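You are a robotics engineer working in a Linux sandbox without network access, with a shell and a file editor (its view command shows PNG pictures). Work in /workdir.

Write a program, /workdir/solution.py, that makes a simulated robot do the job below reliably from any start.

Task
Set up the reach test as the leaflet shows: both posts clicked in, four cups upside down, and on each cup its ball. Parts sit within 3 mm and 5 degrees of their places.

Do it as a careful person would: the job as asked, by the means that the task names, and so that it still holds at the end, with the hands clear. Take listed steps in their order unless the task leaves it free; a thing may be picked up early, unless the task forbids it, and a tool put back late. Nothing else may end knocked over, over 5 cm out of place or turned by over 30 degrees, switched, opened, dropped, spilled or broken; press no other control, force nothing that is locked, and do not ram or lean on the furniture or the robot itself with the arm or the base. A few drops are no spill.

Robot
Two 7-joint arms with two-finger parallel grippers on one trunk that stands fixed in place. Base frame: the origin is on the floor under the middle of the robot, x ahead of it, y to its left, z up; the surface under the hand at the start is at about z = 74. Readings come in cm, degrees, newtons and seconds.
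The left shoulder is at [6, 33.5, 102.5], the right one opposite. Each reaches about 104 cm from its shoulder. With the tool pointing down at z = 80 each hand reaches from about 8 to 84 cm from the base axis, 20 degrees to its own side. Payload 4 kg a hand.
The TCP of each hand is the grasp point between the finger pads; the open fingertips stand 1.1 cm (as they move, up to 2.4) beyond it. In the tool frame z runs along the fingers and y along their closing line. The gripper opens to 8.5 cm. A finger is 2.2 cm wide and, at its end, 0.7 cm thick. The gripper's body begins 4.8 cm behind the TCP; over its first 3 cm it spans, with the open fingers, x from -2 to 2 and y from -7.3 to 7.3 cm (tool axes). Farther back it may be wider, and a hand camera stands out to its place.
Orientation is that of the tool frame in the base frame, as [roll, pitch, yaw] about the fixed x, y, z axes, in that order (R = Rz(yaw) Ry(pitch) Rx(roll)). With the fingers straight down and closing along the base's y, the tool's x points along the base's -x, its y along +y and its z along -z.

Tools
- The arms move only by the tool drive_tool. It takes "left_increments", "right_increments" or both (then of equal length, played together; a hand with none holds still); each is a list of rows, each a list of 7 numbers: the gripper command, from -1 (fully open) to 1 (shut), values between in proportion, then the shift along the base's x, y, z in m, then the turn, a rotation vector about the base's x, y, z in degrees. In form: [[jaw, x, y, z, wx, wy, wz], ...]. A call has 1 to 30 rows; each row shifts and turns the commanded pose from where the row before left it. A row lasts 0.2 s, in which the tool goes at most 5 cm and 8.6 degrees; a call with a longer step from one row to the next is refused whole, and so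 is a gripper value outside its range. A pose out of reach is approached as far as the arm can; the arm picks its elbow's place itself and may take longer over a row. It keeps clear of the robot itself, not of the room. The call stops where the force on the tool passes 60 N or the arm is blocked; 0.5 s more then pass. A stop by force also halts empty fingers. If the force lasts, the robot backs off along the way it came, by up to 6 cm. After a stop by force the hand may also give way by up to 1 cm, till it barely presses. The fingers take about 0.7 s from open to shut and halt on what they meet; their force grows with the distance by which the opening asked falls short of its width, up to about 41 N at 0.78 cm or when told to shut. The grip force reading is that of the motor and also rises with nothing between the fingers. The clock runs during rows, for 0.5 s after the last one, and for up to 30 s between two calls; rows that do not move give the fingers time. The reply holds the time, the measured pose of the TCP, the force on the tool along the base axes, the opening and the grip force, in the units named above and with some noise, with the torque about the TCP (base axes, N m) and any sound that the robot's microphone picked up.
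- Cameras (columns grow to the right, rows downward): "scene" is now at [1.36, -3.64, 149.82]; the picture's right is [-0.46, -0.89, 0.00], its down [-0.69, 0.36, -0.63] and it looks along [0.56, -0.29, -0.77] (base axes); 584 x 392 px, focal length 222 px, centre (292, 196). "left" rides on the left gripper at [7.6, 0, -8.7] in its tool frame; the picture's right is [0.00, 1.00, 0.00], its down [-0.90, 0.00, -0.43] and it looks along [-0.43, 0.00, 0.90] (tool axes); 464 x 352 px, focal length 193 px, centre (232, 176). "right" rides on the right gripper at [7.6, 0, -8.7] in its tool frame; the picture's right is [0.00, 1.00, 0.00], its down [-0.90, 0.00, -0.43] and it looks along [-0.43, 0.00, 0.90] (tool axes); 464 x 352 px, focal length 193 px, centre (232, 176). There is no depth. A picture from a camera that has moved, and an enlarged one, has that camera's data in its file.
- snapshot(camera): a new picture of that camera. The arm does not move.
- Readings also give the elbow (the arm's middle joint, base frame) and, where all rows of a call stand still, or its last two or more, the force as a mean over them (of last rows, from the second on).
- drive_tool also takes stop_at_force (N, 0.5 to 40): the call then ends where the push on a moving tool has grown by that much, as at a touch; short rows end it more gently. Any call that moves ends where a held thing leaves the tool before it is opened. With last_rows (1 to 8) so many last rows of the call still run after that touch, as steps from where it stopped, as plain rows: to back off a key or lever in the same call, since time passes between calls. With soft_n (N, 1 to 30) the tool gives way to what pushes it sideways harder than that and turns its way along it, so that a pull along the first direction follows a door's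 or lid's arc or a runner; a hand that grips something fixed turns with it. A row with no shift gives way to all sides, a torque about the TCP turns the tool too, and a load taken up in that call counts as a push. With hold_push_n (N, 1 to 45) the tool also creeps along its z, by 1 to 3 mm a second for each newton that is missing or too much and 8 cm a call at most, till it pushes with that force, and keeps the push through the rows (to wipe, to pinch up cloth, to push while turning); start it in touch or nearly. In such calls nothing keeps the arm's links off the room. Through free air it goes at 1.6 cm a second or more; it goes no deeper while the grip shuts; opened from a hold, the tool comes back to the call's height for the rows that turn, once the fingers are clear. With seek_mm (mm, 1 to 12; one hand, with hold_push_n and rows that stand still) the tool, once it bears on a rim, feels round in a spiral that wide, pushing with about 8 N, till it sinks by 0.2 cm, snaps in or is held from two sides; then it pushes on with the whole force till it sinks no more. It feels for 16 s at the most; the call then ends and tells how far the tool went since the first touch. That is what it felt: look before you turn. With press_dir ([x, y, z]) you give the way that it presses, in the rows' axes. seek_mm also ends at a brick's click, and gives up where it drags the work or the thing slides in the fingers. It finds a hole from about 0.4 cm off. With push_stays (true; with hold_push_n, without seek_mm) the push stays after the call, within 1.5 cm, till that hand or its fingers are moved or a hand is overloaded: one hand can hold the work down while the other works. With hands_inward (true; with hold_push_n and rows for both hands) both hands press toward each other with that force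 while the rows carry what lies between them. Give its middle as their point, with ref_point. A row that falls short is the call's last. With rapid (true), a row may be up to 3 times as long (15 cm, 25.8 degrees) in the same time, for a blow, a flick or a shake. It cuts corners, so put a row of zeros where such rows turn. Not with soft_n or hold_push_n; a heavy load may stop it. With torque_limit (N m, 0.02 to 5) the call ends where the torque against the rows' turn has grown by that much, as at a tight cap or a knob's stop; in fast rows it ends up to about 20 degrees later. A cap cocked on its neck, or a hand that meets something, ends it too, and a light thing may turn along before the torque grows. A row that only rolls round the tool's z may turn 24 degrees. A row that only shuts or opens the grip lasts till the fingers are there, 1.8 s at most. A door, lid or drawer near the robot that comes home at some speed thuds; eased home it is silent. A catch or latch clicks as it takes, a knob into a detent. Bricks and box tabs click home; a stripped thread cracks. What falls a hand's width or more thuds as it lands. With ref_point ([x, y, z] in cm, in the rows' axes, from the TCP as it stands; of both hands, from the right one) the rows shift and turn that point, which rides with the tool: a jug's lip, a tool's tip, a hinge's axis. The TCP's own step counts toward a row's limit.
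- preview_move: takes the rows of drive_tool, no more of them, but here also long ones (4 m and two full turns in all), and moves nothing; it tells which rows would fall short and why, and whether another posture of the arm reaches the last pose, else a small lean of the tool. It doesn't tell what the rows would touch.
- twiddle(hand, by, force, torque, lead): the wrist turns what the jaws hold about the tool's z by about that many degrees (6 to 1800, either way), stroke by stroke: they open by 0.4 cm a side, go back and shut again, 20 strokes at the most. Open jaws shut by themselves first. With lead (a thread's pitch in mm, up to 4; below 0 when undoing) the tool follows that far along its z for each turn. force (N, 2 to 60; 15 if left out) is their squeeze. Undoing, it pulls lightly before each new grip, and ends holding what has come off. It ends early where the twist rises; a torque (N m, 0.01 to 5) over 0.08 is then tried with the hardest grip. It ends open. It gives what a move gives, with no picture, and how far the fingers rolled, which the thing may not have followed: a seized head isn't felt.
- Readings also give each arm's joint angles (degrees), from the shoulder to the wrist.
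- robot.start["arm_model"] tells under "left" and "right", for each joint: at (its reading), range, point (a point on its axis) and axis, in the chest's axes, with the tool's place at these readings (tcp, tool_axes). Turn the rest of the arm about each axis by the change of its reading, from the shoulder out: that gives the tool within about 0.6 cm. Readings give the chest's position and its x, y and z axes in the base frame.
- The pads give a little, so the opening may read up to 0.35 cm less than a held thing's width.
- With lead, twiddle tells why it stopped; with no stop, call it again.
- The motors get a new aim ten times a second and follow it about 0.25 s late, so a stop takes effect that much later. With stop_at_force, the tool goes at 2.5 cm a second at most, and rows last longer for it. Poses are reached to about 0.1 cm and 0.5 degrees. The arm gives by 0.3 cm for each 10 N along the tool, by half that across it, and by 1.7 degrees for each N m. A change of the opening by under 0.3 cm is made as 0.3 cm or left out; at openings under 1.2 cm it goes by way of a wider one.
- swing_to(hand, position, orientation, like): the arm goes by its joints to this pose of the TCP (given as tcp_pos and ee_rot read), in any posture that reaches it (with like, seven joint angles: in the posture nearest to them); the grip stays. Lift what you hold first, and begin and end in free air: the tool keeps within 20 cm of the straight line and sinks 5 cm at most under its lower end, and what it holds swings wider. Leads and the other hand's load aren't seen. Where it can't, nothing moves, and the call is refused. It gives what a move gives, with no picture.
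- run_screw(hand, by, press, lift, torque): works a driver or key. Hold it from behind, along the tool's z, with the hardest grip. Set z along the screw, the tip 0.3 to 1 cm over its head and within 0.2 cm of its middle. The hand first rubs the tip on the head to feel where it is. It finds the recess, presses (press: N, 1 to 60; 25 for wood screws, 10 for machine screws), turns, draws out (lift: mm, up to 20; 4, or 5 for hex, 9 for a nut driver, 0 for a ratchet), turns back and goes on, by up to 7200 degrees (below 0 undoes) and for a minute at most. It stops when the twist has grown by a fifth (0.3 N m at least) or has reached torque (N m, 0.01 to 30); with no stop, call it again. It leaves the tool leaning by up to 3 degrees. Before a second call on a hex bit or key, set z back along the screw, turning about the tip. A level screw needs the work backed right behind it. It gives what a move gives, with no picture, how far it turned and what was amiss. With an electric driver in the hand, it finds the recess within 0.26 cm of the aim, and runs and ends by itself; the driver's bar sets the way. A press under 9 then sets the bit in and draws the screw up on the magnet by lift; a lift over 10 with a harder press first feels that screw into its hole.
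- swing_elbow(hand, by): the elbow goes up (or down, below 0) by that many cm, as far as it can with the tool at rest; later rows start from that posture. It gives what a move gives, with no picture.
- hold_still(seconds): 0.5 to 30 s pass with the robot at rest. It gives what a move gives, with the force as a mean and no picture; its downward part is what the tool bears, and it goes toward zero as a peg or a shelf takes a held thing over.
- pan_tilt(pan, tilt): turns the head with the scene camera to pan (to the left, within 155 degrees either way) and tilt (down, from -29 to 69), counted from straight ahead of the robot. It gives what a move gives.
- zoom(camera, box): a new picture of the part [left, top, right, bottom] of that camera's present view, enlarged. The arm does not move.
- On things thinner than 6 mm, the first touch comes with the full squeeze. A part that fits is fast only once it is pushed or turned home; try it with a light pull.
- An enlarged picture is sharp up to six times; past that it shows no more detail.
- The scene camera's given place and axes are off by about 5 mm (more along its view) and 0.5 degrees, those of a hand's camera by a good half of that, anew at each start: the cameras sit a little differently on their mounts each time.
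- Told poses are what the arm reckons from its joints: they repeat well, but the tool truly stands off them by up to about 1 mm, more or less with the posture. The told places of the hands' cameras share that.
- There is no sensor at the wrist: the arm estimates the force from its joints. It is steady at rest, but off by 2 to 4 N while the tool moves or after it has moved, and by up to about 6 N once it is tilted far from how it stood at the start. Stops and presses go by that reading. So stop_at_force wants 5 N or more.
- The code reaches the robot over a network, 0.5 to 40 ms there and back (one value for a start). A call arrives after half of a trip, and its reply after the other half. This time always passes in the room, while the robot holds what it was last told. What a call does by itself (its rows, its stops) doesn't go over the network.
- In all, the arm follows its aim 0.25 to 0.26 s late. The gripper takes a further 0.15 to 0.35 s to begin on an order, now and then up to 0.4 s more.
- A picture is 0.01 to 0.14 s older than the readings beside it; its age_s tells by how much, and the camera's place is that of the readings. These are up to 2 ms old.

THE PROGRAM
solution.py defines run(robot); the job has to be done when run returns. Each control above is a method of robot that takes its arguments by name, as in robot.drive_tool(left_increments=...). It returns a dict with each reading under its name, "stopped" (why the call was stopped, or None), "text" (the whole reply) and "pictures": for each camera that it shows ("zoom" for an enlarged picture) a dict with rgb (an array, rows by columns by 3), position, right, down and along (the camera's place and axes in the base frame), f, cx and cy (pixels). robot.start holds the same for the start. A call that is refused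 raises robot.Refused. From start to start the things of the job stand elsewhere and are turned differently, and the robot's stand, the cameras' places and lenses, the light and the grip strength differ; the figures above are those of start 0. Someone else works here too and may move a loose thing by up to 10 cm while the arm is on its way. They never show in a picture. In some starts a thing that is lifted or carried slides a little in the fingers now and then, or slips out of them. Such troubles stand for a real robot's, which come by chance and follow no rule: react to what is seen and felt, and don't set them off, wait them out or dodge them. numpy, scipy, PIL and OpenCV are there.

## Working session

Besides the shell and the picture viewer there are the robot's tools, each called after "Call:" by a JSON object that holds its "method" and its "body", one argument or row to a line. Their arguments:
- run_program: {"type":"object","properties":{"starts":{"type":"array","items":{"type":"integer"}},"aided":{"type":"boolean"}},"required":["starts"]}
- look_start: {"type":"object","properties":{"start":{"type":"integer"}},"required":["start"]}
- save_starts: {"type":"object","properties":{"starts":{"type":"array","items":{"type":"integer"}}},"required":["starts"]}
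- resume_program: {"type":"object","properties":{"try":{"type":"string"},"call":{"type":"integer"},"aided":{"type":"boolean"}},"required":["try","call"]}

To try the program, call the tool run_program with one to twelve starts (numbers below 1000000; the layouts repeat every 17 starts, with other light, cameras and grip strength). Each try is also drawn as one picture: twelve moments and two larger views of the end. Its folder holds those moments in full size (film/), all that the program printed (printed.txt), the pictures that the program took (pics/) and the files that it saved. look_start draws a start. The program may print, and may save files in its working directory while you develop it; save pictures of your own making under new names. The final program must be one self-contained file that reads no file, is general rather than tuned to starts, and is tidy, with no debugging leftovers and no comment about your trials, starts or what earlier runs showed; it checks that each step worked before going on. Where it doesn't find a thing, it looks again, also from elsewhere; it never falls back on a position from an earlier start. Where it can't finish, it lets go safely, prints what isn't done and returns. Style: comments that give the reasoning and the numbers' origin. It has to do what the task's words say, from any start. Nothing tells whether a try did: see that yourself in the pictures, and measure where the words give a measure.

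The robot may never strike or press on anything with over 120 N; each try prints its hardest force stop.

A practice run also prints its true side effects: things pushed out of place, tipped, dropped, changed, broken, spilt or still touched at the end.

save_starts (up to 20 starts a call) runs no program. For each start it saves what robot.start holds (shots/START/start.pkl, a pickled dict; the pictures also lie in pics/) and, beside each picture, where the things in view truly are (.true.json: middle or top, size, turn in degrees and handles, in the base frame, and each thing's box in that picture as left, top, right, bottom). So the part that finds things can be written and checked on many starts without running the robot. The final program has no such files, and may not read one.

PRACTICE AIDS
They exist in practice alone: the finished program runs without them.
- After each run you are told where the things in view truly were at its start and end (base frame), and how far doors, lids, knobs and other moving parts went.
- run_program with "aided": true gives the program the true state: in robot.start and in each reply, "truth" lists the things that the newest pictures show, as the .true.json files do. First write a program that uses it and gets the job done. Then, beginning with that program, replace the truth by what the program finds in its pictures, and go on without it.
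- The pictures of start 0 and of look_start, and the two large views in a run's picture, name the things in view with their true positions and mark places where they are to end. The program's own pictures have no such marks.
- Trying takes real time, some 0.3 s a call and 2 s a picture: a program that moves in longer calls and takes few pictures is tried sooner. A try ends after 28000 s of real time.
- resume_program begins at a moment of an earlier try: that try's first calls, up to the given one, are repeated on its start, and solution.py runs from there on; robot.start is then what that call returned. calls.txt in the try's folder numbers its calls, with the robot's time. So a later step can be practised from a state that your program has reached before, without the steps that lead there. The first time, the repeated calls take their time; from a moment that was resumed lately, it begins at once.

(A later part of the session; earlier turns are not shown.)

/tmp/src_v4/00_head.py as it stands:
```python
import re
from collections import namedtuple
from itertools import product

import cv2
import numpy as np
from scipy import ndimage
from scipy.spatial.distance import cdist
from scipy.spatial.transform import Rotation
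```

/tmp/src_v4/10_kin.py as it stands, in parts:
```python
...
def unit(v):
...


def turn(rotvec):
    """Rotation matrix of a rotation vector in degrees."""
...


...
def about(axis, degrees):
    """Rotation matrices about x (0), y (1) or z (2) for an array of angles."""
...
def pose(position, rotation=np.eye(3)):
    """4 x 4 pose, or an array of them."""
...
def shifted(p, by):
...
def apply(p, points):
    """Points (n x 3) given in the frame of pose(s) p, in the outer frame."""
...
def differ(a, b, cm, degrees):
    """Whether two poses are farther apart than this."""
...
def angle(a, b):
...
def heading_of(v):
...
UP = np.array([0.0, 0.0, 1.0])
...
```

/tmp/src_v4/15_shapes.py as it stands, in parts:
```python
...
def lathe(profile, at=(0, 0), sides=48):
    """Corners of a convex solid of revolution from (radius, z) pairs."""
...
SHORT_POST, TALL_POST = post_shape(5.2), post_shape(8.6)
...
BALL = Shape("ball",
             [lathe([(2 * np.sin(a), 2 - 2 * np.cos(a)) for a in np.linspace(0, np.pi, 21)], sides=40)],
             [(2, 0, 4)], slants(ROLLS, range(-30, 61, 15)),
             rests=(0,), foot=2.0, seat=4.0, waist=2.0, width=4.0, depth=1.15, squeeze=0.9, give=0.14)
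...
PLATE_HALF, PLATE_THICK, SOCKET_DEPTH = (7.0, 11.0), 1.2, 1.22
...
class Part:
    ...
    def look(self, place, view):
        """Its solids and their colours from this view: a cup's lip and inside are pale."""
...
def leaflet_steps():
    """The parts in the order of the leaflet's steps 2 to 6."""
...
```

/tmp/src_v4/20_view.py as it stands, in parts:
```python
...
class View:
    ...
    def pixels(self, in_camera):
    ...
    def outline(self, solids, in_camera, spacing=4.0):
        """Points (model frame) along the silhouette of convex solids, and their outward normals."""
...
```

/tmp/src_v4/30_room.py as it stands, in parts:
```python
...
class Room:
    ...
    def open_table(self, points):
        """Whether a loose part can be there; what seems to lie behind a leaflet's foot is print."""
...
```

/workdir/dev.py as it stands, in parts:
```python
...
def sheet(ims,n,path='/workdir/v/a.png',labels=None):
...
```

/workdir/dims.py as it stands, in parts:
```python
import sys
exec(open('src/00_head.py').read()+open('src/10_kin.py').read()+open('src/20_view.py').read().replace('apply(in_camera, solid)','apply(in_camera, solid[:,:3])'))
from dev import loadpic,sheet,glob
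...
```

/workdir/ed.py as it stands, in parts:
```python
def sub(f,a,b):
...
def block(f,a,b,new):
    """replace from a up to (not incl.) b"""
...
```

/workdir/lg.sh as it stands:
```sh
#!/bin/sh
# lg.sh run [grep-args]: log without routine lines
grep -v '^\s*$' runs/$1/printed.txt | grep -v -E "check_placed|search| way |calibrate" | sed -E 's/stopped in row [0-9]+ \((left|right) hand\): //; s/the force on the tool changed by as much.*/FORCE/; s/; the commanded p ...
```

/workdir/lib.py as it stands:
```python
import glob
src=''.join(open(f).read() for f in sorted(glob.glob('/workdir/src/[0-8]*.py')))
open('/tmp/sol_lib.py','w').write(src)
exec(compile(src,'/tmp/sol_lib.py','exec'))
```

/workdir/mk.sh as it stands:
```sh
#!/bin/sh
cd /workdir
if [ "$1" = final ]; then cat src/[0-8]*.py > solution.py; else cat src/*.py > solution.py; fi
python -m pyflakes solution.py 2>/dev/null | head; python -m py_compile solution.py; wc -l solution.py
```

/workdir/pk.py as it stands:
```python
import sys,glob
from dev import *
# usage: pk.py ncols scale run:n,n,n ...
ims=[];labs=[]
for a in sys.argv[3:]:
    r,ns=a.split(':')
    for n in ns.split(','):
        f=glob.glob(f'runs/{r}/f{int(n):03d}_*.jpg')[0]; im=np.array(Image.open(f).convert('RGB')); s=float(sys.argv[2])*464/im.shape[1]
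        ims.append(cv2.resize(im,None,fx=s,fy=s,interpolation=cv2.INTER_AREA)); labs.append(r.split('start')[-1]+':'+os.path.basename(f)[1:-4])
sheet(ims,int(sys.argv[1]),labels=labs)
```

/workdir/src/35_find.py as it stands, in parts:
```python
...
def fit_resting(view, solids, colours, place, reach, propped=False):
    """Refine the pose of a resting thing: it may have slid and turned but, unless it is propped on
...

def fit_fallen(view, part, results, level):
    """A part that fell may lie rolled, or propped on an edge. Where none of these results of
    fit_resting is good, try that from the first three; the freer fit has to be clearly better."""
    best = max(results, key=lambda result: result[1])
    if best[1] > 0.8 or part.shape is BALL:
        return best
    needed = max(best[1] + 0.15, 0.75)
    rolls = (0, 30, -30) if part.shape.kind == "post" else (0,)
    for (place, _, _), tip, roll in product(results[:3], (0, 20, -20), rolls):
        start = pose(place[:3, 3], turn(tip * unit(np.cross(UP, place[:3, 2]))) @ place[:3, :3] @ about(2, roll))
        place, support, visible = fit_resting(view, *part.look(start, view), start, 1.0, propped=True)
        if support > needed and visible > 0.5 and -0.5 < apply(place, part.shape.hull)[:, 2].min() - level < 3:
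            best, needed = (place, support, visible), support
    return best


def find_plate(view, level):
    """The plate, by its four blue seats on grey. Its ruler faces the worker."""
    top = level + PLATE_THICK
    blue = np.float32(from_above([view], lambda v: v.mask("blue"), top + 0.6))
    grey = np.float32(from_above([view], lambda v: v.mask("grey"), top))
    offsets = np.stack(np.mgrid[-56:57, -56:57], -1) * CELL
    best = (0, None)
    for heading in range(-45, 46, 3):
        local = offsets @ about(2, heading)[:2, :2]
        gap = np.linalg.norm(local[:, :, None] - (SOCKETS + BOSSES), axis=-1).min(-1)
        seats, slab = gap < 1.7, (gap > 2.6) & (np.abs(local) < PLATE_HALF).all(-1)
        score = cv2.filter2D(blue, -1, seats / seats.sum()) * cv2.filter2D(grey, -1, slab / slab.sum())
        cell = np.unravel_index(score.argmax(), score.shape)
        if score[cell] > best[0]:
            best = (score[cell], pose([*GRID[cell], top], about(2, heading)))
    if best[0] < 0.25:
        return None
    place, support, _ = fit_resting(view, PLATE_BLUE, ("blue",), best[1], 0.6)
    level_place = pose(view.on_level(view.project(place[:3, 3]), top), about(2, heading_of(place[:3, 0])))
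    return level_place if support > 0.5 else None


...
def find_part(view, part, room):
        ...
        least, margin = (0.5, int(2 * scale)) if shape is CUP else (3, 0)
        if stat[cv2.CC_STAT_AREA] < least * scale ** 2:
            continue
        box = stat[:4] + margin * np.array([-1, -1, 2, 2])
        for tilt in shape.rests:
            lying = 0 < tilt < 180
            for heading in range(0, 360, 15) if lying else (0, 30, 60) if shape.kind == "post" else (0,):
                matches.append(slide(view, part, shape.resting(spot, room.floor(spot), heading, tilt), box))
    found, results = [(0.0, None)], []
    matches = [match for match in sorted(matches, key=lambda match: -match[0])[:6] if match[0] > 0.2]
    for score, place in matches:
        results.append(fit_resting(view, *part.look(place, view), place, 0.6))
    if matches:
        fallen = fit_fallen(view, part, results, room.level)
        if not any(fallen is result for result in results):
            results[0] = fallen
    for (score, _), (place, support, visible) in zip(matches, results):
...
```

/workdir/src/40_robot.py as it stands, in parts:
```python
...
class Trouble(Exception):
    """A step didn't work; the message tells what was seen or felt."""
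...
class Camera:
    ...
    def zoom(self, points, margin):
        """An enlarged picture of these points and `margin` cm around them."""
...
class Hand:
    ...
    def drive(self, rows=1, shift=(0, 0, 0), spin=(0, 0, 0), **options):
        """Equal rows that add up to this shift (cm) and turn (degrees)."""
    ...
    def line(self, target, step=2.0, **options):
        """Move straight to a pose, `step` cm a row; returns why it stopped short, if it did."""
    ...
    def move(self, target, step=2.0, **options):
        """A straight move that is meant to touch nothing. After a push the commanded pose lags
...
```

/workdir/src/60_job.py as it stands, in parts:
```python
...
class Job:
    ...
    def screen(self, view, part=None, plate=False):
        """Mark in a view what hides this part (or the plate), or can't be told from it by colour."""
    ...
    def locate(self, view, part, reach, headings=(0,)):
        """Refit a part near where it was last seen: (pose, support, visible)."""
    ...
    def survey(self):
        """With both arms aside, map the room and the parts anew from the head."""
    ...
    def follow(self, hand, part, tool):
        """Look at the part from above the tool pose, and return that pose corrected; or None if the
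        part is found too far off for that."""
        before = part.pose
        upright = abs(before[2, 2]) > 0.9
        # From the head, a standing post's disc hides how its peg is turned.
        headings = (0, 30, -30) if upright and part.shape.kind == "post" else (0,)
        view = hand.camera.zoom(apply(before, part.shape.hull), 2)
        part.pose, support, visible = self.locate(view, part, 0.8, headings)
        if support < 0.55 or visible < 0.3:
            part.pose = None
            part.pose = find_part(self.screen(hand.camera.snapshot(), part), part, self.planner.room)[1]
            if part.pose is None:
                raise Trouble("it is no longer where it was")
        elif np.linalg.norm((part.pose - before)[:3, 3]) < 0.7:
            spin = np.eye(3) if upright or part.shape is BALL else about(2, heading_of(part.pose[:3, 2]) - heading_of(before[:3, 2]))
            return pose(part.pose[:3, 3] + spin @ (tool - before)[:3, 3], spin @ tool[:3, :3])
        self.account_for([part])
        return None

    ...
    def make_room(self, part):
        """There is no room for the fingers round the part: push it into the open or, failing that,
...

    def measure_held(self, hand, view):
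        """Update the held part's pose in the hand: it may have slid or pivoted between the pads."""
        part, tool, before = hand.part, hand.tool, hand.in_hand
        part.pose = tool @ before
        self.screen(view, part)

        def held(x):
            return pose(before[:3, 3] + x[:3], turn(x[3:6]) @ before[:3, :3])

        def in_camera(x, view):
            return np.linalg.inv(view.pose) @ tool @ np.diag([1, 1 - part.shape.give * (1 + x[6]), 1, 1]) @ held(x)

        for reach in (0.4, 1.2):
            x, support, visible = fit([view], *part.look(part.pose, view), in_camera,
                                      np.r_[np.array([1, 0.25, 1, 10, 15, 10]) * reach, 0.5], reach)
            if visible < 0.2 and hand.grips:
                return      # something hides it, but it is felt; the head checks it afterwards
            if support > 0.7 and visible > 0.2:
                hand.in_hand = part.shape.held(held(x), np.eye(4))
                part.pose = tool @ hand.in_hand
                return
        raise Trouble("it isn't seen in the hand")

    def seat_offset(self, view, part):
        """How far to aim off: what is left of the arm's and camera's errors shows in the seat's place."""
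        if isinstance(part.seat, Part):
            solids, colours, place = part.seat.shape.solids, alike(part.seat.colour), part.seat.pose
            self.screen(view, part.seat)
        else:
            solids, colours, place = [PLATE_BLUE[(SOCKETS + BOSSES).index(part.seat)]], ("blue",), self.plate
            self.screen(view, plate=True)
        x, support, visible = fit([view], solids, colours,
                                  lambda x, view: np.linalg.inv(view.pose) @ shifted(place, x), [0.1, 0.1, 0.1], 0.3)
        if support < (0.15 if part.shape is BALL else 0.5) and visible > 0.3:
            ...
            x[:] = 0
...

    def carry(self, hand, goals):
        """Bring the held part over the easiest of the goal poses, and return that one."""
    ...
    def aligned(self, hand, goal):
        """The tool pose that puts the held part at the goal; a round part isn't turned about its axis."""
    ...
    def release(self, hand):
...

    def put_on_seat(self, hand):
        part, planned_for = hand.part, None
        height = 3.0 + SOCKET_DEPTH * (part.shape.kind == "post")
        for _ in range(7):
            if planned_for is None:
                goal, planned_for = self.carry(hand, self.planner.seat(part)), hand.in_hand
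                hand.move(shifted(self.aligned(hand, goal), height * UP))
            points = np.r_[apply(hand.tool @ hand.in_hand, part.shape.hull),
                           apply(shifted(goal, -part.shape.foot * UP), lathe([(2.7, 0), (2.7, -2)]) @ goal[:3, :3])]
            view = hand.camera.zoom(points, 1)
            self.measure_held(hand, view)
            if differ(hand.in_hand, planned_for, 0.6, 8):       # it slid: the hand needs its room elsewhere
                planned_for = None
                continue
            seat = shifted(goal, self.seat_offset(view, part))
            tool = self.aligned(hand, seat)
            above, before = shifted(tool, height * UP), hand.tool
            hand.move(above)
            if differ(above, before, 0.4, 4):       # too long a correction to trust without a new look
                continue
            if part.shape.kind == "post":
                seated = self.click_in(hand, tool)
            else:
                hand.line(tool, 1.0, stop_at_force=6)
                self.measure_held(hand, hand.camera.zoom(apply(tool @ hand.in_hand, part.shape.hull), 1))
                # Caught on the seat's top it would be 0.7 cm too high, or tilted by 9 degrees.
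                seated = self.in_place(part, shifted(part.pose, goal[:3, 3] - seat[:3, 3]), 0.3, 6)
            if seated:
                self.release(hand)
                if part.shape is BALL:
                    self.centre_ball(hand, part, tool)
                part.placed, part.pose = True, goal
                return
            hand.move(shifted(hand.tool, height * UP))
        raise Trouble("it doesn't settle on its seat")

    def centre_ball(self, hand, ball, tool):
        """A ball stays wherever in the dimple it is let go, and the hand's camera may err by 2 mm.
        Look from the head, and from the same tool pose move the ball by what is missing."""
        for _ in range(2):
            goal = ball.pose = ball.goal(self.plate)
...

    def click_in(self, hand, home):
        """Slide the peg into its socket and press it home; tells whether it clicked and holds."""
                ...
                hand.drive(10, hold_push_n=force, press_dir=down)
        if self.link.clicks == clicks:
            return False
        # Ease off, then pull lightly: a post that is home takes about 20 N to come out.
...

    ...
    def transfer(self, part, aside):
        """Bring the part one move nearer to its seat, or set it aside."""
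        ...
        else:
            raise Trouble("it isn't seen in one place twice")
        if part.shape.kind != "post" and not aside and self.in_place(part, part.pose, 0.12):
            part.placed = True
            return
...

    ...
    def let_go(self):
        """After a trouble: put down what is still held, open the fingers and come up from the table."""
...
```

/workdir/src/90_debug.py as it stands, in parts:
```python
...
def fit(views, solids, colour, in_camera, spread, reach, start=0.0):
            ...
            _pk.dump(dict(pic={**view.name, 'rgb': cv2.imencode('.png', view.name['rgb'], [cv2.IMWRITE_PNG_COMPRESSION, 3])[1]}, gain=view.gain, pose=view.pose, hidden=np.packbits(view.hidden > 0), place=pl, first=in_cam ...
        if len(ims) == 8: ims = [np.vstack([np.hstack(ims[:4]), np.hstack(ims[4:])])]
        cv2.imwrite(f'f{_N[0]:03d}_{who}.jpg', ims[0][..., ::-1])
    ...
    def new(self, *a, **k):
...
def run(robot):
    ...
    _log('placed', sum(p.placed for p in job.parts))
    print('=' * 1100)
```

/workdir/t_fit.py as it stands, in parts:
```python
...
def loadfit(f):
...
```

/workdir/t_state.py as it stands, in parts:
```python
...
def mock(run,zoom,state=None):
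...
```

```bash
cd /workdir && python - <<'E'
from ed import *
block('35_find.py','def fit_fallen','def find_plate','''def fit_fallen(view, part, place, level, plain):
    """A part that fell may lie rolled, or propped on an edge. Such a fit near this place, or None:
    being freer, it must have clearly more support than the `plain` fit had."""
    if plain > 0.8 or part.shape is BALL:
        return None
    best, needed = None, max(plain + 0.15, 0.75)
    across = unit(np.cross(UP, place[:3, 2]))
    for tip, roll in product((0, 20, -20), (0, 30, -30) if part.shape.kind == "post" else (0,)):
        start = pose(place[:3, 3], turn(tip * across) @ place[:3, :3] @ about(2, roll))
        fitted, support, visible = fit_resting(view, *part.look(start, view), start, 1.0, propped=True)
        lowest = apply(fitted, part.shape.hull)[:, 2].min()
        if support > needed and visible > 0.5 and -0.5 < lowest - level < 3:
            best, needed = (fitted, support, visible), support
    return best


''')
block('35_find.py','    found, results = [(0.0, None)], []',None,'''    matches = sorted(matches, key=lambda match: -match[0])[:6]
    fits = [(score, fit_resting(view, *part.look(place, view), place, 0.6)) for score, place in matches]
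    plain = max((result[1] for _, result in fits), default=0)
    fits += [(score, fit_fallen(view, part, place, room.level, plain)) for score, place in matches[:3] if score > 0.2]
    found = [((score + result[1]) / 2, result[0]) for score, result in fits
             if result and score + result[1] > 1 and result[2] > 0.35 and room.open_table(result[0][:3, 3])]
    return max(found, key=lambda result: result[0], default=(0.0, None))
''')
sub('60_job.py','''        part.pose, support, visible = self.locate(view, part, 0.8, headings)
''','''        plain = self.locate(view, part, 0.8, headings)
        part.pose, support, visible = fit_fallen(view, part, before, self.level, plain[1]) or plain
''')
sub('60_job.py','''        elif np.linalg.norm((part.pose - before)[:3, 3]) < 0.7:
            spin = np.eye(3) if upright or part.shape is BALL else about(2, heading_of(part.pose[:3, 2]) - heading_of(before[:3, 2]))
''','''        elif np.linalg.norm((part.pose - before)[:3, 3]) < 0.7 and (
                part.shape is BALL or angle(part.pose[:3, 2], before[:3, 2]) < 15):
            lying = not upright and part.shape is not BALL
            spin = about(2, lying * (heading_of(part.pose[:3, 2]) - heading_of(before[:3, 2])))
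''')
sub('60_job.py','''        else:
            raise Trouble("it isn't seen in one place twice")
''','''        else:
            if part.troubles > 1 and part.shoves < 4:       # it lies oddly; a push may lay it flat
                return self.make_room(part)
            raise Trouble("it isn't seen in one place twice")
''')
block('60_job.py','    def measure_held','    def seat_offset','''    def measure_held(self, hand, view):
        """Update the held part's pose in the hand: it may have slid or pivoted between the pads."""
        part, tool, before = hand.part, hand.tool, hand.in_hand
        part.pose = tool @ before
        views = [self.screen(view, part)]
        if part.shape is TALL_POST:     # it pivots toward the hand's camera, which sees that poorly
            views.append(self.screen(self.head.zoom(apply(part.pose, part.shape.hull), 2), part))

        def held(x):
            return pose(before[:3, 3] + x[:3], turn(x[3:6]) @ before[:3, :3])

        def in_camera(x, seen_in):
            # x[6] is how much more than usual it is flattened; x[7:] the arm's error, as the head sees it.
            flattened = np.diag([1, 1 - part.shape.give * (1 + x[6]), 1, 1])
            return np.linalg.inv(seen_in.pose) @ shifted(tool, x[7:] * (seen_in is not view)) @ flattened @ held(x)

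        for reach in (0.4, 1.2):
            spread = np.r_[np.array([1, 0.25, 1, 10, 15, 10]) * reach, 0.5, 0.2, 0.2, 0.2]
            x, support, visible = fit(views, *part.look(part.pose, view), in_camera, spread, reach)
            if visible < 0.2 and hand.grips:
                return      # something hides it, but it is felt; the head checks it afterwards
            if support > 0.7 and visible > 0.2:
                hand.in_hand = part.shape.held(held(x), np.eye(4))
                part.pose = tool @ hand.in_hand
                return
        raise Trouble("it isn't seen in the hand")

''')
block('60_job.py','    def put_on_seat','    def centre_ball','''    def put_on_seat(self, hand):
        part, planned_for, misses = hand.part, None, 0
        post = part.shape.kind == "post"
        for _ in range(8):
            # After a miss, look from another height: the background may have spoilt the outline.
            height = 3.0 - 0.6 * (misses % 3) + SOCKET_DEPTH * post
            if planned_for is None:
                goal, planned_for = self.carry(hand, self.planner.seat(part)), hand.in_hand
                hand.move(shifted(self.aligned(hand, goal), height * UP))
            points = np.r_[apply(hand.tool @ hand.in_hand, part.shape.hull),
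                           apply(shifted(goal, -part.shape.foot * UP), lathe([(2.7, 0), (2.7, -2)]) @ goal[:3, :3])]
            view = hand.camera.zoom(points, 1)
            self.measure_held(hand, view)
            if differ(hand.in_hand, planned_for, 0.6, 8):       # it slid: the hand needs its room elsewhere
                planned_for = None
                continue
            seat = shifted(goal, self.seat_offset(view, part))
            tool = self.aligned(hand, seat)
            if post and misses > 1:     # the peg's bevel takes up 1.5 mm; try that far to either side in range
                tool = shifted(tool, 0.15 * (-1) ** misses * unit(tool[:3, 0] * [1, 1, 0]))
            above, before = shifted(tool, height * UP), hand.tool
            hand.move(above)
            if differ(above, before, 0.4, 4):       # too long a correction to trust without a new look
                continue
            if self.lower(hand, tool, seat) and (not post or self.click_in(hand, tool)):
                self.release(hand)
                if part.shape is BALL:
                    self.centre_ball(hand, part, tool)
                part.placed, part.pose = True, goal
                return
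            misses += 1
            hand.move(shifted(tool, (3.0 - 0.6 * (misses % 3) + SOCKET_DEPTH * post) * UP))
        raise Trouble("it doesn't settle on its seat")

    def lower(self, hand, tool, seat):
        """Go gently down to the tool pose, and see whether the held part is then at the seat."""
        part = hand.part
        if part.shape.kind == "post":       # the catch stops the peg about 0.2 cm short
            hand.move(shifted(tool, (SOCKET_DEPTH + 0.4) * UP), 1.0)
            hand.line(shifted(tool, 0.2 * UP), 0.2, stop_at_force=8)
        else:
            hand.line(tool, 1.0, stop_at_force=6)
        self.measure_held(hand, hand.camera.zoom(apply(hand.tool @ hand.in_hand, part.shape.hull), 1))
        # Caught on a rim it would be 0.7 to 1.2 cm too high, or tilted by 9 degrees.
        return (np.linalg.norm((part.pose - seat)[:3, 3]) < (0.6 if part.shape.kind == "post" else 0.3)
                and (part.shape is BALL or angle(part.pose[:3, 2], UP) < 6))

''')
block('60_job.py','    def click_in','        if self.link.clicks == clicks:\n','''    def click_in(self, hand):
        """Press a post home whose peg is in its socket; tells whether it clicked and holds."""
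        clicks = self.link.clicks
        for force in (20, 28, 36):      # push fits take up to 30 N
            if self.link.clicks == clicks:
                hand.drive(10, hold_push_n=force, press_dir=[0, 0, -1])
''')
sub('60_job.py','self.click_in(hand, tool)','self.click_in(hand)')
E
grep -n "height(" src/*.py; ./lg.sh 048_start219 | grep -B4 -A4 -m1 "z 80.82" | cut -c1-200; grep "z 80.63" runs/048_start219/printed.txt | head -1; ls runs/048_start224/pics | sed -n '20,40p' | grep png | tr '\n' ' '
```

```text
src/40_robot.py:126:    def height(self, over):
src/60_job.py:420:        return hand.height(pressed) < 0.3
[60 108s] fit#11 pick blue x=[-0.02 -0.02 -0.03 0.05 -0.01 0.49] sup=1.00 vis=1.00
[61 109s] grip 0.00 -> 5.28 F 30.9 (0.0)
[69 115s] fit#12 measure_held blue x=[-0. 0.06 0.03 -0.15 0.3 -0.22 0. ] sup=1.00 vis=0.78
[69 115s] fit#13 seat_offset blue x=[-0.01 0.02 0. ] sup=1.00 vis=0.95
[72 119s] drive_tool right z 80.82 F [-0.2, 0.4, 2.8] stopped: FORCE
[73 130s] drive_tool right z 80.63 F [1.7, 2.4, 1.1] stopped: it sank and bears again, or is held from two sides
[74 132s] drive_tool right z 80.63 F [0.2, 2.0, 1.9] stopped: FORCE
[75 133s] drive_tool right z 80.63 F [1.0, 2.4, 0.8] stopped: FORCE
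[80 139s] choose yellow cup at [67.03 13.68 77.27] tilt 0 seated=True cost 4.2 left [67.1 14.3 78.36] roll -97 lean 30 sw 0 (0.3)
[73 130s]     drive_tool right z 80.63 F [1.7, 2.4, 1.1] stopped: stopped in row 20 (right hand): it sank and bears again, or is held from two sides; the commanded pose is now  ['the right tool went since the first touch: [-0.16, -0.07, -0.15]', 'heard: snap']
018_zoom.png 023_zoom.png 026_zoom.png 028_zoom.png 031_zoom.png 034_zoom.png 035_zoom.png 036_scene.png 037_zoom.png 046_zoom.png 049_zoom.png 
```

```bash
cd /workdir && python - <<'E'
from ed import *
sub('40_robot.py','''    def height(self, over):
        return self.tool[2, 3] - over[2, 3]

''','')
sub('60_job.py','return hand.height(pressed) < 0.3','return hand.tool[2, 3] - pressed[2, 3] < 0.3')
sub('60_job.py','''        for _ in range(8):
            # After a miss, look from another height: the background may have spoilt the outline.
            height = 3.0 - 0.6 * (misses % 3) + SOCKET_DEPTH * post
''','''        # After a miss, look from another height: the background may have spoilt the outline.
        heights = cycle(np.array([3.0, 2.4, 1.8]) + SOCKET_DEPTH * post)
        height = next(heights)
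        for _ in range(8):
''')
sub('60_job.py','''            misses += 1
            hand.move(shifted(tool, (3.0 - 0.6 * (misses % 3) + SOCKET_DEPTH * post) * UP))
''','''            misses, height = misses + 1, next(heights)
            hand.move(shifted(tool, height * UP))
''')
sub('00_head.py','import product','import cycle, product')
sub('90_debug.py',"        if len(ims) == 8:","        if len(ims) == 2: ims = [np.hstack([ims[0], cv2.resize(ims[1], (524, 352))])]\n        if len(ims) == 8:")
E
./mk.sh; ls runs/048_start224/pics | grep -E "^(08[0-9]|09[0-9]).*png" | tr '\n' ' '; cat > t_fall.py <<'E'
from t_fit import *
np.set_printoptions(precision=2,suppress=True,linewidth=200)
P=leaflet_steps(); ims=[]
def draw(v,part,place):
    im=np.uint8(np.clip(v.rgb*255,0,255)); pl=np.linalg.inv(v.pose)@place; p,n=v.outline(part.shape.solids,pl)
    for u,w in v.pixels(apply(pl,p)): cv2.circle(im,(int(u),int(w)),1,(255,0,0),-1)
    ims.append(im)
for f in ['048_start224/f012','048_start224/f013','048_start224/f014','048_start224/f015','048_start220/f005','048_start220/f006']:
    d,v=loadfit(f'runs/{f}.pkl'); before=v.pose@d['first']; part=P[0]
    t=time.time(); plain=max((fit_resting(v,*part.look(before,v),before@pose(np.zeros(3),about(2,h)),.8) for h in (0,)),key=lambda r:r[1])
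    r=fit_fallen(v,part,before,74.05,plain[1]); print(f,round(plain[1],2),r and (r[0][:3,3],angle(r[0][:3,2],UP).round(),round(r[1],2),round(r[2],2)),round(time.time()-t,1))
    draw(v,part,(r or plain)[0])
sheet(ims,3)
E
head -3 t_fit.py; python t_fall.py
```

```text
1746 solution.py
084_zoom.png 088_zoom.png from lib import *
import pickle,glob,sys
np.set_printoptions(precision=2,suppress=True,linewidth=200)Traceback (most recent call last):
  File "/workdir/t_fall.py", line 10, in <module>
    t=time.time(); plain=max((fit_resting(v,*part.look(before,v),before@pose(np.zeros(3),about(2,h)),.8) for h in (0,)),key=lambda r:r[1])
      ^^^^
NameError: name 'time' is not defined. Did you forget to import 'time'?
```

View /workdir/v/a.png

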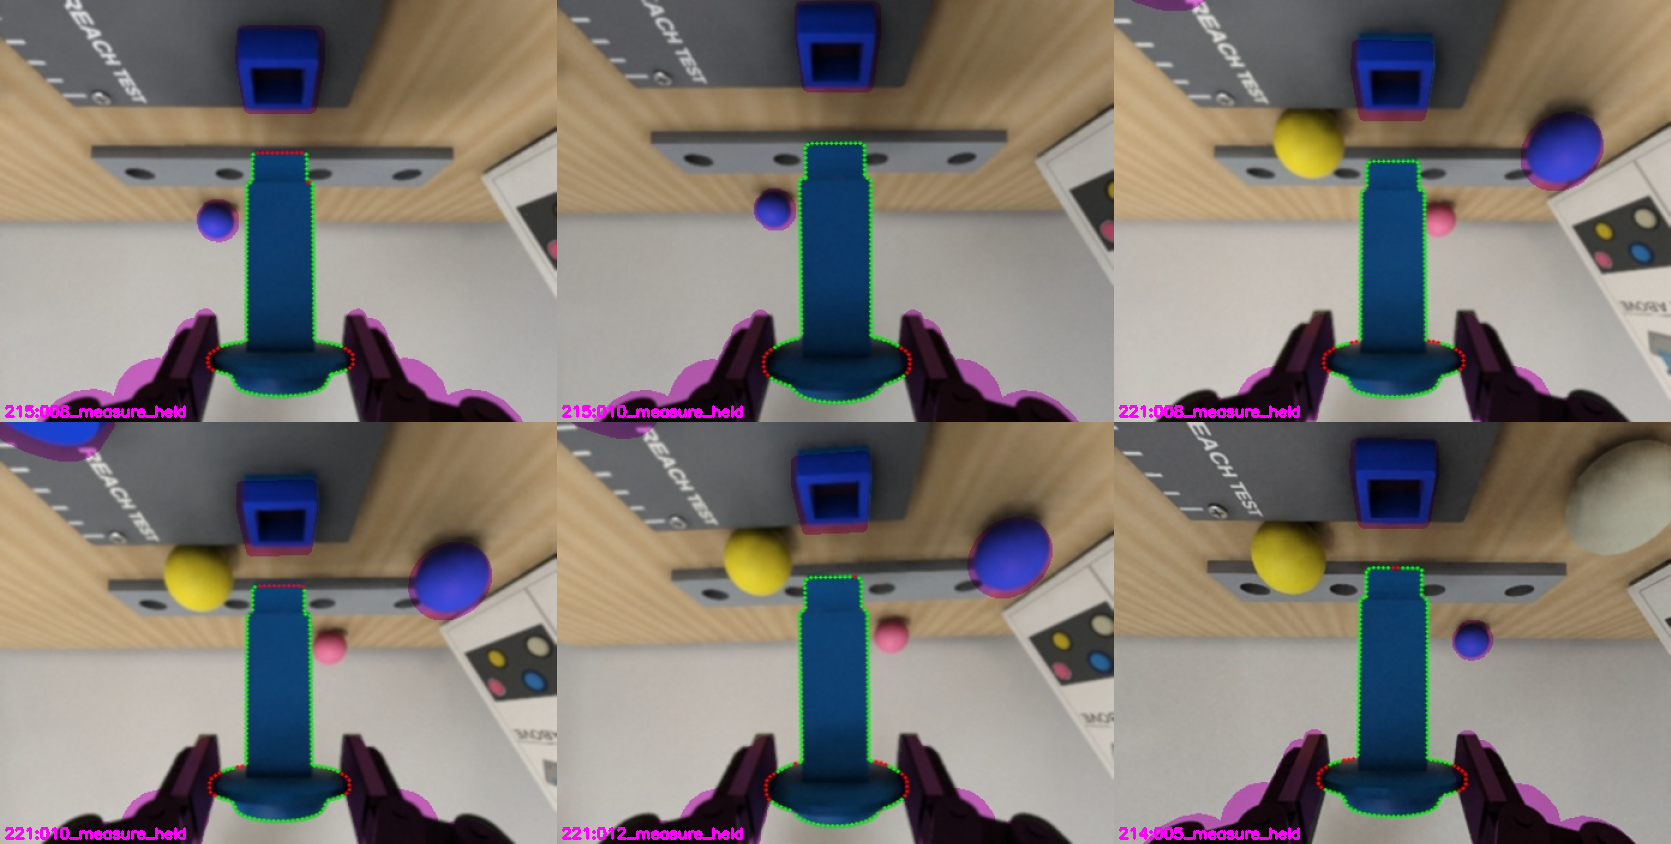

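```bash
cd /workdir && sed -i '1a import time' t_fall.py && python t_fall.py && python - <<'E'
from t_state import *
j=mock('runs/048_start224','088',88) if 0 else None
st=pickle.load(open('runs/048_start224/state88.pkl','rb'))
import shutil
j=mock('runs/048_start224','088',50)
p=j.parts[0]; print(p.pose[:3,3], angle(p.pose[:3,2],UP), heading_of(p.pose[:3,2]))
E
```

```text
048_start224/f012 0.28 (array([ 65.  , -30.12,  76.71]), np.float64(100.0), np.float64(0.97), np.float64(0.73)) 0.1
048_start224/f013 0.14 None 0.1
048_start224/f014 0.41 (array([ 64.94, -30.22,  76.68]), np.float64(101.0), np.float64(0.98), np.float64(0.8)) 0.1
048_start224/f015 0.47 (array([ 65.02, -30.25,  76.68]), np.float64(101.0), 1.0, np.float64(0.8)) 0.1
048_start220/f005 0.55 (array([43.24, -9.78, 76.84]), np.float64(80.0), np.float64(1.0), np.float64(1.0)) 0.1
048_start220/f006 0.64 (array([43.28, -9.85, 76.84]), np.float64(81.0), np.float64(0.99), np.float64(1.0)) 0.1Traceback (most recent call last):
  File "/workdir/t_fall.py", line 14, in <module>
    sheet(ims,3)
    ^^^^^
NameError: name 'sheet' is not defined
```

```bash
cd /workdir && sed -i 's/^import time$/import time\nfrom dev import sheet/' t_fall.py; ls runs/048_start215 runs/048_start221 | grep state | head -30 | tr '\n' ' '; cat > /tmp/post_code <<'E'
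for k in range(5):
    job.survey()
    if job.parts[0].placed: break
    try: job.transfer(job.parts[0], False)
    except Trouble as t: print(t); job.parts[0].troubles += 1; job.let_go()
E
(echo 048_start224/state88.pkl; cat /tmp/post_code) > resume.txt
```

```text
state113.pkl state124.pkl state140.pkl state160.pkl state197.pkl state222.pkl state247.pkl state270.pkl state28.pkl state304.pkl state332.pkl state357.pkl state47.pkl state6.pkl state86.pkl state115.pkl state135.pkl state157.pkl state182.pkl state211.pkl state237.pkl state259.pkl state28.pkl state292.pkl state332.pkl state47.pkl state6.pkl state90.pkl 
```

Call:
{"method": "resume_program", "body": {
  "try": "048_start224",
  "call": 88
}}

```text
start 224: the program ran to its end; ended at 335 s after 89 calls; force stops 0; side effects: none; picture: runs/049_start224/film.png
truly, at the start (base frame, cm): target cup middle [52.9, -0.5, 76.2], turned 106.0 degrees; target ball middle [81.7, -14.1, 76.0], turned -72.0 degrees; target cup middle [74.4, 9.4, 76.2], turned 116.0 degrees; target ball middle [42.5, -43.7, 76.0], turned 178.0 degrees; target cup middle [67.0, 4.8, 76.2], turned 92.0 degrees; target ball middle [70.9, -3.4, 76.0], turned 157.0 degrees; target cup middle [51.6, 8.4, 76.2], turned 106.0 degrees; target ball middle [71.4, -45.6, 76.0], turned 179.0 degrees; short post middle [51.8, -12.7, 76.6], turned 20.0 degrees; tall post middle [75.8, -22.3, 75.9], turned -159.0 degrees; gripper finger middle [54.1, 23.9, 75.8], turned -90.0 degrees; ball holder middle [64.0, -35.5, 74.5], turned -90.0 degrees; gripper finger middle [58.9, 23.9, 75.8], turned -90.0 degrees; finger stand middle [56.5, 24.5, 74.7], turned -90.0 degrees; joint pin middle [54.0, 33.5, 74.8], turned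 -90.0 degrees; joint pin middle [54.0, 38.5, 74.8], turned -90.0 degrees
truly, at the end (base frame, cm): target cup middle [52.9, -0.5, 76.2], turned 106.0 degrees; target ball middle [81.7, -14.1, 76.0], turned -72.0 degrees; target cup middle [74.4, 9.4, 76.2], turned 116.0 degrees; target ball middle [42.5, -43.7, 76.0], turned 178.0 degrees; target cup middle [67.0, 4.8, 76.2], turned 92.0 degrees; target ball middle [70.9, -3.4, 76.0], turned 157.0 degrees; target cup middle [51.6, 8.4, 76.2], turned 106.0 degrees; target ball middle [71.4, -45.6, 76.0], turned 179.0 degrees; short post middle [51.8, -12.7, 76.6], turned 20.0 degrees; tall post middle [64.4, -23.8, 79.5], turned -90.0 degrees; gripper finger middle [54.1, 23.9, 75.8], turned -90.0 degrees; joint pin middle [54.0, 33.5, 74.8], turned -90.0 degrees; joint pin middle [54.0, 38.5, 74.8], turned -90.0 degrees; gripper finger middle [58.9, 23.9, 75.8], turned -90.0 degrees; small servo middle [53.0, 43.5, 75.2], turned -90.0 degrees; finger stand middle [56.5, 24.5, 74.7], turned -90.0 degrees
8.4 left [39.78 -8.38 77.23] roll -150 lean -17 sw 30 (0.1)
[144 278s] way left [39.78 -8.38 83.23] roll -150 lean -17 sw 30 legs 4 (0.0)
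[149 293s]   fit#25 follow blue x=[ 0.02  0.05  0.02 -0.31  0.06  0.52] sup=1.00 vis=1.00
[152 297s]   fit#26 pick blue x=[-0.    0.01 -0.01  0.04 -0.09  0.02] sup=0.94 vis=1.00
[153 299s] grip 0.00 -> 5.36 F 32.0 (0.0)
[154 300s] way left [ 64.37 -23.35  89.14] roll -90 lean 60 sw 0 legs 4 (0.1)
[161 310s]   fit#27 measure_held blue x=[-0.03 -0.06  0.04  0.79  0.21  0.75  0.    0.1  -0.01  0.08] sup=0.98 vis=0.71
[161 310s]   fit#28 seat_offset blue x=[-0.08  0.02 -0.05] sup=1.00 vis=1.00
[166 314s]   fit#29 measure_held blue x=[-0.06 -0.01  0.04 -0.04 -0.15 -0.04  0.    0.07  0.06  0.04] sup=0.96 vis=0.56
[167 316s]     drive_tool left z 83.06 F [-7.8, 7.7, 19.2] stopped: None ['heard: snap']
[168 317s]     drive_tool left z 83.06 F [-0.9, 3.7, -1.7] stopped: stopped in row 2 (left hand): the force on the tool changed by as much as was asked; the commanded pose now li []
[169 319s]     drive_tool left z 83.07 F [-0.4, 2.7, -6.2] stopped: stopped in row 6 (left hand): the force on the tool changed by as much as was asked; the commanded pose now li []
[173 323s] way left [ 52.    34.   113.99] roll 60 lean -0 sw 0 legs 2 (0.0)
[177 334s]   fit#30 check_placed blue x=[ 0.03 -0.01 -0.    0.04  0.17 -1.57] sup=1.00 vis=0.69
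[177 334s] placed 1
============================================================================================================================================================================================================================================================================================================================================================================================================================================================================================================================================================================================================================================================================================================================================================================================================================================================================================================================================================================================================================================================================================================================================
```

```bash
cd /workdir && ./lg.sh 049_start224 | grep -v "sup=0.[0-7]" | head -16; python pk.py 2 0.9 049_start224:27,29;  python - <<'E'
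from PIL import Image
a=Image.open('/workdir/runs/049_start224/f027_measure_held.jpg'); b=Image.open('/workdir/runs/049_start224/f029_measure_held.jpg')
o=Image.new('RGB',(a.width,704)); o.paste(a,(0,0)); o.paste(b,(0,352)); o.save('/workdir/v/a.png')
E
```

```text
[91 190s] choose tall post at [ 64.91 -30.4 76.66] tilt 77 seated=False cost 18.8 right [ 65.01 -30.16 77.14] roll -114 lean 28 sw 0 (1.0)
[94 198s] fit#3 follow blue x=[ 0.1 0.31 0.09 21.31 -7.74 25.13] sup=0.86 vis=0.75
[94 198s] choose tall post at [ 65.01 -30.09 76.75] tilt 99 seated=False cost 12.9 right [ 65.11 -30.02 77.28] roll -86 lean 6 sw 0 (1.2)
[98 204s] fit#12 follow blue x=[-0. -0.09 -0.07 1.2 31.97 3.11] sup=1.00 vis=0.73
[98 204s] fit#13 follow blue x=[ -0.04 -0.08 -0.04 1.8 -12.47 -2.6 ] sup=0.93 vis=0.70
[98 204s] fit#14 follow blue x=[-0. -0.09 -0.07 1.55 2.5 -2.04] sup=1.00 vis=0.73
[98 204s] fit#15 follow blue x=[ -0. -0.09 -0.08 -18.16 30.46 8.65] sup=1.00 vis=0.73
[98 204s] fit#16 follow blue x=[ -0.04 -0.09 -0.08 -17.65 -12.57 -4.87] sup=0.93 vis=0.70
[98 204s] fit#17 follow blue x=[ -0.01 -0.09 -0.07 -18.31 3.4 -1.09] sup=1.00 vis=0.73
[98 204s] fit#18 follow blue x=[-0. -0.09 -0.07 20.6 32.83 -2.51] sup=1.00 vis=0.73
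[98 204s] fit#19 follow blue x=[ -0.04 -0.05 0.03 21.13 -12.29 -0.34] sup=0.95 vis=0.70
[98 204s] fit#20 follow blue x=[-0. -0.09 -0.07 21.48 2.73 -2.45] sup=1.00 vis=0.73
[101 208s] fit#21 pick blue x=[ 0. 0.02 0.03 -0.17 0.65 0.17] sup=0.95 vis=0.71
[102 210s] grip 0.00 -> 5.28 F 31.6 (0.0)
[104 215s] swing_to right z 94.01 F [-1.4, -1.1, 0.2] stopped: stopped (right hand): the held thing left the tool
the right arm's swing was stopped: stopped (right hand): the held thing left the tool
```

View /workdir/v/a.png

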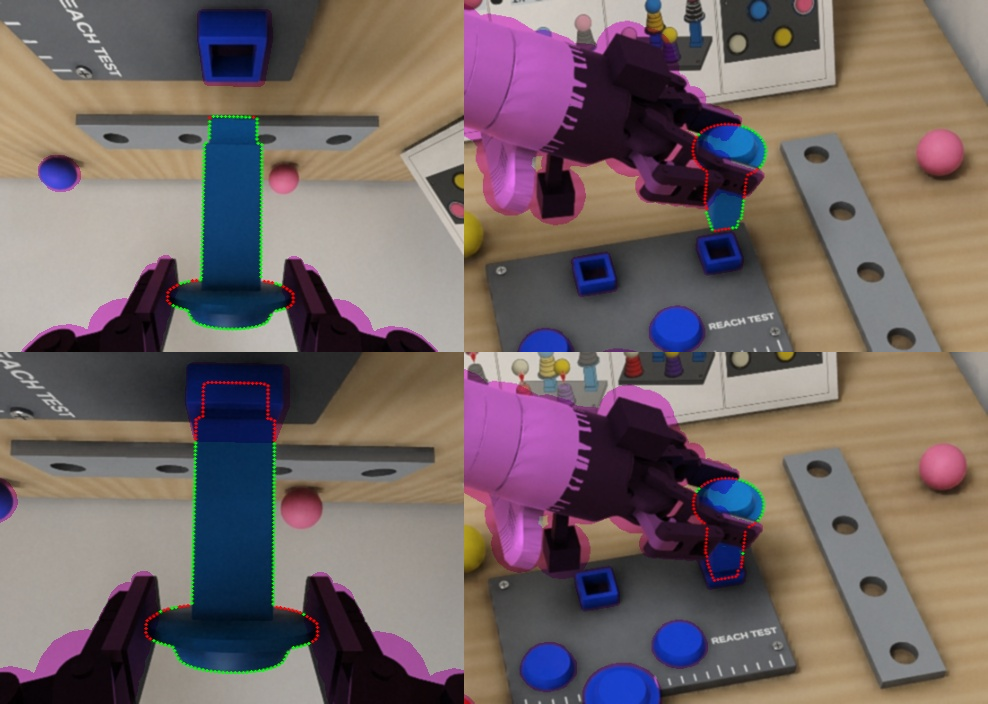

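```bash
cd /workdir && (echo 048_start215/state47.pkl; cat /tmp/post_code) > resume.txt; sed -i "s/print('=' \* 1100)/print('\\\\n' * 1500 + '.')/" src/90_debug.py; tail -2 src/90_debug.py; ./mk.sh
```

```text
    _log('placed', sum(p.placed for p in job.parts))
    print('\n' * 1500 + '.')
1746 solution.py
```

Call:
{"method": "resume_program", "body": {
  "try": "048_start215",
  "call": 47
}}

```text
start 215: the program ran to its end; ended at 155 s after 35 calls; force stops 0; side effects: none; picture: runs/050_start215/film.png
truly, at the start (base frame, cm): target cup middle [51.7, 5.6, 76.2], turned 83.0 degrees; target ball middle [71.3, -9.8, 76.0], turned -35.0 degrees; target cup middle [71.1, 12.8, 76.2], turned 76.0 degrees; target ball middle [52.4, -40.6, 76.0], turned -118.0 degrees; target cup middle [61.5, 6.1, 76.2], turned 93.0 degrees; target ball middle [43.5, -19.4, 76.0], turned -1.0 degrees; target cup middle [43.5, 13.4, 76.2], turned 110.0 degrees; target ball middle [35.9, -11.5, 76.0], turned 33.0 degrees; short post middle [40.5, -2.2, 76.6], turned 41.0 degrees; tall post middle [72.5, -40.2, 75.9], turned 65.0 degrees; gripper finger middle [49.1, 29.0, 75.8], turned -90.0 degrees; gripper finger middle [53.9, 29.0, 75.8], turned -90.0 degrees; finger stand middle [51.5, 29.5, 74.7], turned -90.0 degrees; joint pin middle [48.9, 38.5, 74.8], turned -90.0 degrees; gripper palm middle [68.5, 27.7, 76.3], turned -90.0 degrees; ball holder middle [59.0, -30.5, 74.5], turned -90.0 degrees
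truly, at the end (base frame, cm): target cup middle [51.7, 5.6, 76.2], turned 83.0 degrees; target ball middle [71.3, -9.8, 76.0], turned -35.0 degrees; target cup middle [71.1, 12.8, 76.2], turned 76.0 degrees; target ball middle [52.4, -40.6, 76.0], turned -118.0 degrees; target cup middle [61.5, 6.1, 76.2], turned 93.0 degrees; target ball middle [43.5, -19.4, 76.0], turned -1.0 degrees; target cup middle [43.5, 13.4, 76.2], turned 110.0 degrees; target ball middle [35.9, -11.5, 76.0], turned 33.0 degrees; short post middle [40.5, -2.2, 76.6], turned 41.0 degrees; tall post middle [59.4, -18.8, 79.5], turned 90.0 degrees; gripper finger middle [53.9, 29.0, 75.8], turned -90.0 degrees; gripper finger middle [49.1, 29.0, 75.8], turned -90.0 degrees; joint pin middle [48.9, 38.5, 74.8], turned -90.0 degrees; finger stand middle [51.5, 29.5, 74.7], turned -90.0 degrees; ball holder middle [59.0, -30.5, 74.5], turned -90.0 degrees; joint pin middle [48.9, 43.5, 74.8], turned -90.0 degrees
18.36  89.17] roll -90 lean 60 sw 0 legs 4 (0.4)
[68 132s]   fit#3 measure_held blue x=[-0.14 -0.02  0.14 -0.17  0.26 -0.41  0.    0.07  0.07  0.04] sup=0.96 vis=0.69
[68 132s]   fit#4 seat_offset blue x=[-0.08  0.03 -0.04] sup=1.00 vis=1.00
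[73 136s]   fit#5 measure_held blue x=[-0.   -0.01 -0.03  0.   -0.48 -0.11  0.    0.07  0.08  0.02] sup=0.96 vis=0.54
[74 138s]     drive_tool left z 83.11 F [-3.6, 4.8, 19.8] stopped: None ['heard: snap']
[75 139s]     drive_tool left z 83.09 F [-0.5, 0.0, -0.4] stopped: stopped in row 2 (left hand): the force on the tool changed by as much as was asked; the commanded pose now li []
[76 141s]     drive_tool left z 83.1 F [-0.2, 1.2, -4.0] stopped: stopped in row 6 (left hand): the force on the tool changed by as much as was asked; the commanded pose now li []
[78 143s] way left [ 52.    34.   114.06] roll 60 lean -0 sw 0 legs 2 (0.0)
[82 154s]   fit#6 check_placed blue x=[ 0.03 -0.02  0.    0.14 -0.   -1.07] sup=1.00 vis=0.70
[82 154s] placed 1




























































































































































































































































































































































































































































































































































































































































































































































































































































































































































































































































































































































































































































































































































































































































































































































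.
```

```bash
cd /workdir && (echo 048_start221/state47.pkl; cat /tmp/post_code) > resume.txt; ./lg.sh 050_start215 | tail -9
```

```text
[60 119s] grip 0.00 -> 5.36 F 37.1 (0.0)
[68 132s] fit#3 measure_held blue x=[-0.14 -0.02 0.14 -0.17 0.26 -0.41 0. 0.07 0.07 0.04] sup=0.96 vis=0.69
[68 132s] fit#4 seat_offset blue x=[-0.08 0.03 -0.04] sup=1.00 vis=1.00
[73 136s] fit#5 measure_held blue x=[-0. -0.01 -0.03 0. -0.48 -0.11 0. 0.07 0.08 0.02] sup=0.96 vis=0.54
[74 138s] drive_tool left z 83.11 F [-3.6, 4.8, 19.8] stopped: None ['heard: snap']
[75 139s] drive_tool left z 83.09 F [-0.5, 0.0, -0.4] stopped: FORCE
[76 141s] drive_tool left z 83.1 F [-0.2, 1.2, -4.0] stopped: FORCE
[82 154s] placed 1
.
```

Call:
{"method": "resume_program", "body": {
  "try": "048_start221",
  "call": 47
}}

```text
start 221: the program ran to its end; ended at 155 s after 38 calls; force stops 0; side effects: none; picture: runs/051_start221/film.png
truly, at the start (base frame, cm): target cup middle [47.7, 6.0, 76.2], turned 93.0 degrees; target ball middle [38.7, -18.4, 76.0], turned -66.0 degrees; target cup middle [68.5, 3.7, 76.2], turned 121.0 degrees; target ball middle [69.6, -24.4, 76.0], turned 69.0 degrees; target cup middle [60.4, 5.0, 76.2], turned 103.0 degrees; target ball middle [54.4, -23.8, 76.0], turned -176.0 degrees; target cup middle [36.0, 1.9, 76.2], turned 92.0 degrees; target ball middle [64.5, -40.6, 76.0], turned 0.0 degrees; short post middle [37.4, -7.3, 76.6], turned 106.0 degrees; tall post middle [67.0, -14.5, 75.9], turned 140.0 degrees; gripper finger middle [49.1, 29.0, 75.8], turned -90.0 degrees; gripper finger middle [53.9, 29.0, 75.8], turned -90.0 degrees; finger stand middle [51.5, 29.5, 74.7], turned -90.0 degrees; gripper palm middle [68.5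, 27.7, 76.3], turned -90.0 degrees; joint pin middle [48.9, 38.5, 74.8], turned -90.0 degrees; ball holder middle [59.0, -30.5, 74.5], turned -90.0 degrees
truly, at the end (base frame, cm): target cup middle [47.7, 6.0, 76.2], turned 93.0 degrees; target ball middle [38.7, -18.4, 76.0], turned -66.0 degrees; target cup middle [68.5, 3.7, 76.2], turned 121.0 degrees; target ball middle [69.6, -24.4, 76.0], turned 69.0 degrees; target cup middle [60.4, 5.0, 76.2], turned 103.0 degrees; target ball middle [54.4, -23.8, 76.0], turned -176.0 degrees; target cup middle [36.0, 1.9, 76.2], turned 92.0 degrees; target ball middle [64.5, -40.6, 76.0], turned 0.0 degrees; short post middle [37.4, -7.3, 76.6], turned 106.0 degrees; tall post middle [59.4, -18.8, 79.5], turned 90.0 degrees; gripper finger middle [53.9, 29.0, 75.8], turned -90.0 degrees; gripper finger middle [49.1, 29.0, 75.8], turned -90.0 degrees; joint pin middle [48.9, 38.5, 74.8], turned -90.0 degrees; finger stand middle [51.5, 29.5, 74.7], turned -90.0 degrees; ball holder middle [59.0, -30.5, 74.5], turned -90.0 degrees; joint pin middle [48.9, 43.5, 74.8], turned -90.0 degrees
8.39  89.19] roll -90 lean 59 sw 0 legs 4 (0.1)
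[71 132s]   fit#3 measure_held blue x=[-0.02 -0.06  0.17 -0.28  0.03 -1.18  0.    0.01 -0.11  0.01] sup=0.97 vis=0.63
[71 132s]   fit#4 seat_offset blue x=[ 0.09  0.2  -0.24] sup=1.00 vis=1.00
[76 136s]   fit#5 measure_held blue x=[-0.09  0.04 -0.    0.13 -1.06  0.03  0.    0.04 -0.16  0.07] sup=0.91 vis=0.52
[77 139s]     drive_tool left z 82.98 F [-5.5, 5.1, 19.9] stopped: None ['heard: snap']
[78 140s]     drive_tool left z 82.96 F [-2.2, 3.1, -2.0] stopped: stopped in row 2 (left hand): the force on the tool changed by as much as was asked; the commanded pose now li []
[79 142s]     drive_tool left z 82.97 F [-1.0, 1.4, -4.5] stopped: stopped in row 7 (left hand): the force on the tool changed by as much as was asked; the commanded pose now li []
[81 144s] way left [ 52.    34.   114.07] roll 60 lean -0 sw 0 legs 2 (0.0)
[85 155s]   fit#6 check_placed blue x=[ 0.01 -0.   -0.01  0.11  0.23 -1.23] sup=1.00 vis=0.61
[85 155s] placed 1










































































































































































































































































































































































































































































































































































































































































































































































































































































































































































































































































































































































































































































































































































































































































































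

















































.
```

```bash
cd /workdir && ./lg.sh 051_start221 | tail -11; python - <<'E'
from dev import *
ims=[np.array(Image.open(f).convert('RGB')) for f in sorted(glob.glob('runs/048*/leaflet.png'))]
sheet([cv2.resize(i,None,fx=.75,fy=.75,interpolation=cv2.INTER_AREA) for i in ims],4)
E
```

```text
[57 113s] fit#1 follow blue x=[ 0.51 -0.03 0.1 0.5 0.57 0.18] sup=0.99 vis=1.00
[60 116s] fit#2 pick blue x=[ 0.12 0.02 0. -0.08 0.29 -0.01] sup=0.95 vis=1.00
[61 118s] grip 0.00 -> 5.36 F 30.8 (0.0)
[71 132s] fit#3 measure_held blue x=[-0.02 -0.06 0.17 -0.28 0.03 -1.18 0. 0.01 -0.11 0.01] sup=0.97 vis=0.63
[71 132s] fit#4 seat_offset blue x=[ 0.09 0.2 -0.24] sup=1.00 vis=1.00
[76 136s] fit#5 measure_held blue x=[-0.09 0.04 -0. 0.13 -1.06 0.03 0. 0.04 -0.16 0.07] sup=0.91 vis=0.52
[77 139s] drive_tool left z 82.98 F [-5.5, 5.1, 19.9] stopped: None ['heard: snap']
[78 140s] drive_tool left z 82.96 F [-2.2, 3.1, -2.0] stopped: FORCE
[79 142s] drive_tool left z 82.97 F [-1.0, 1.4, -4.5] stopped: FORCE
[85 155s] placed 1
.
```

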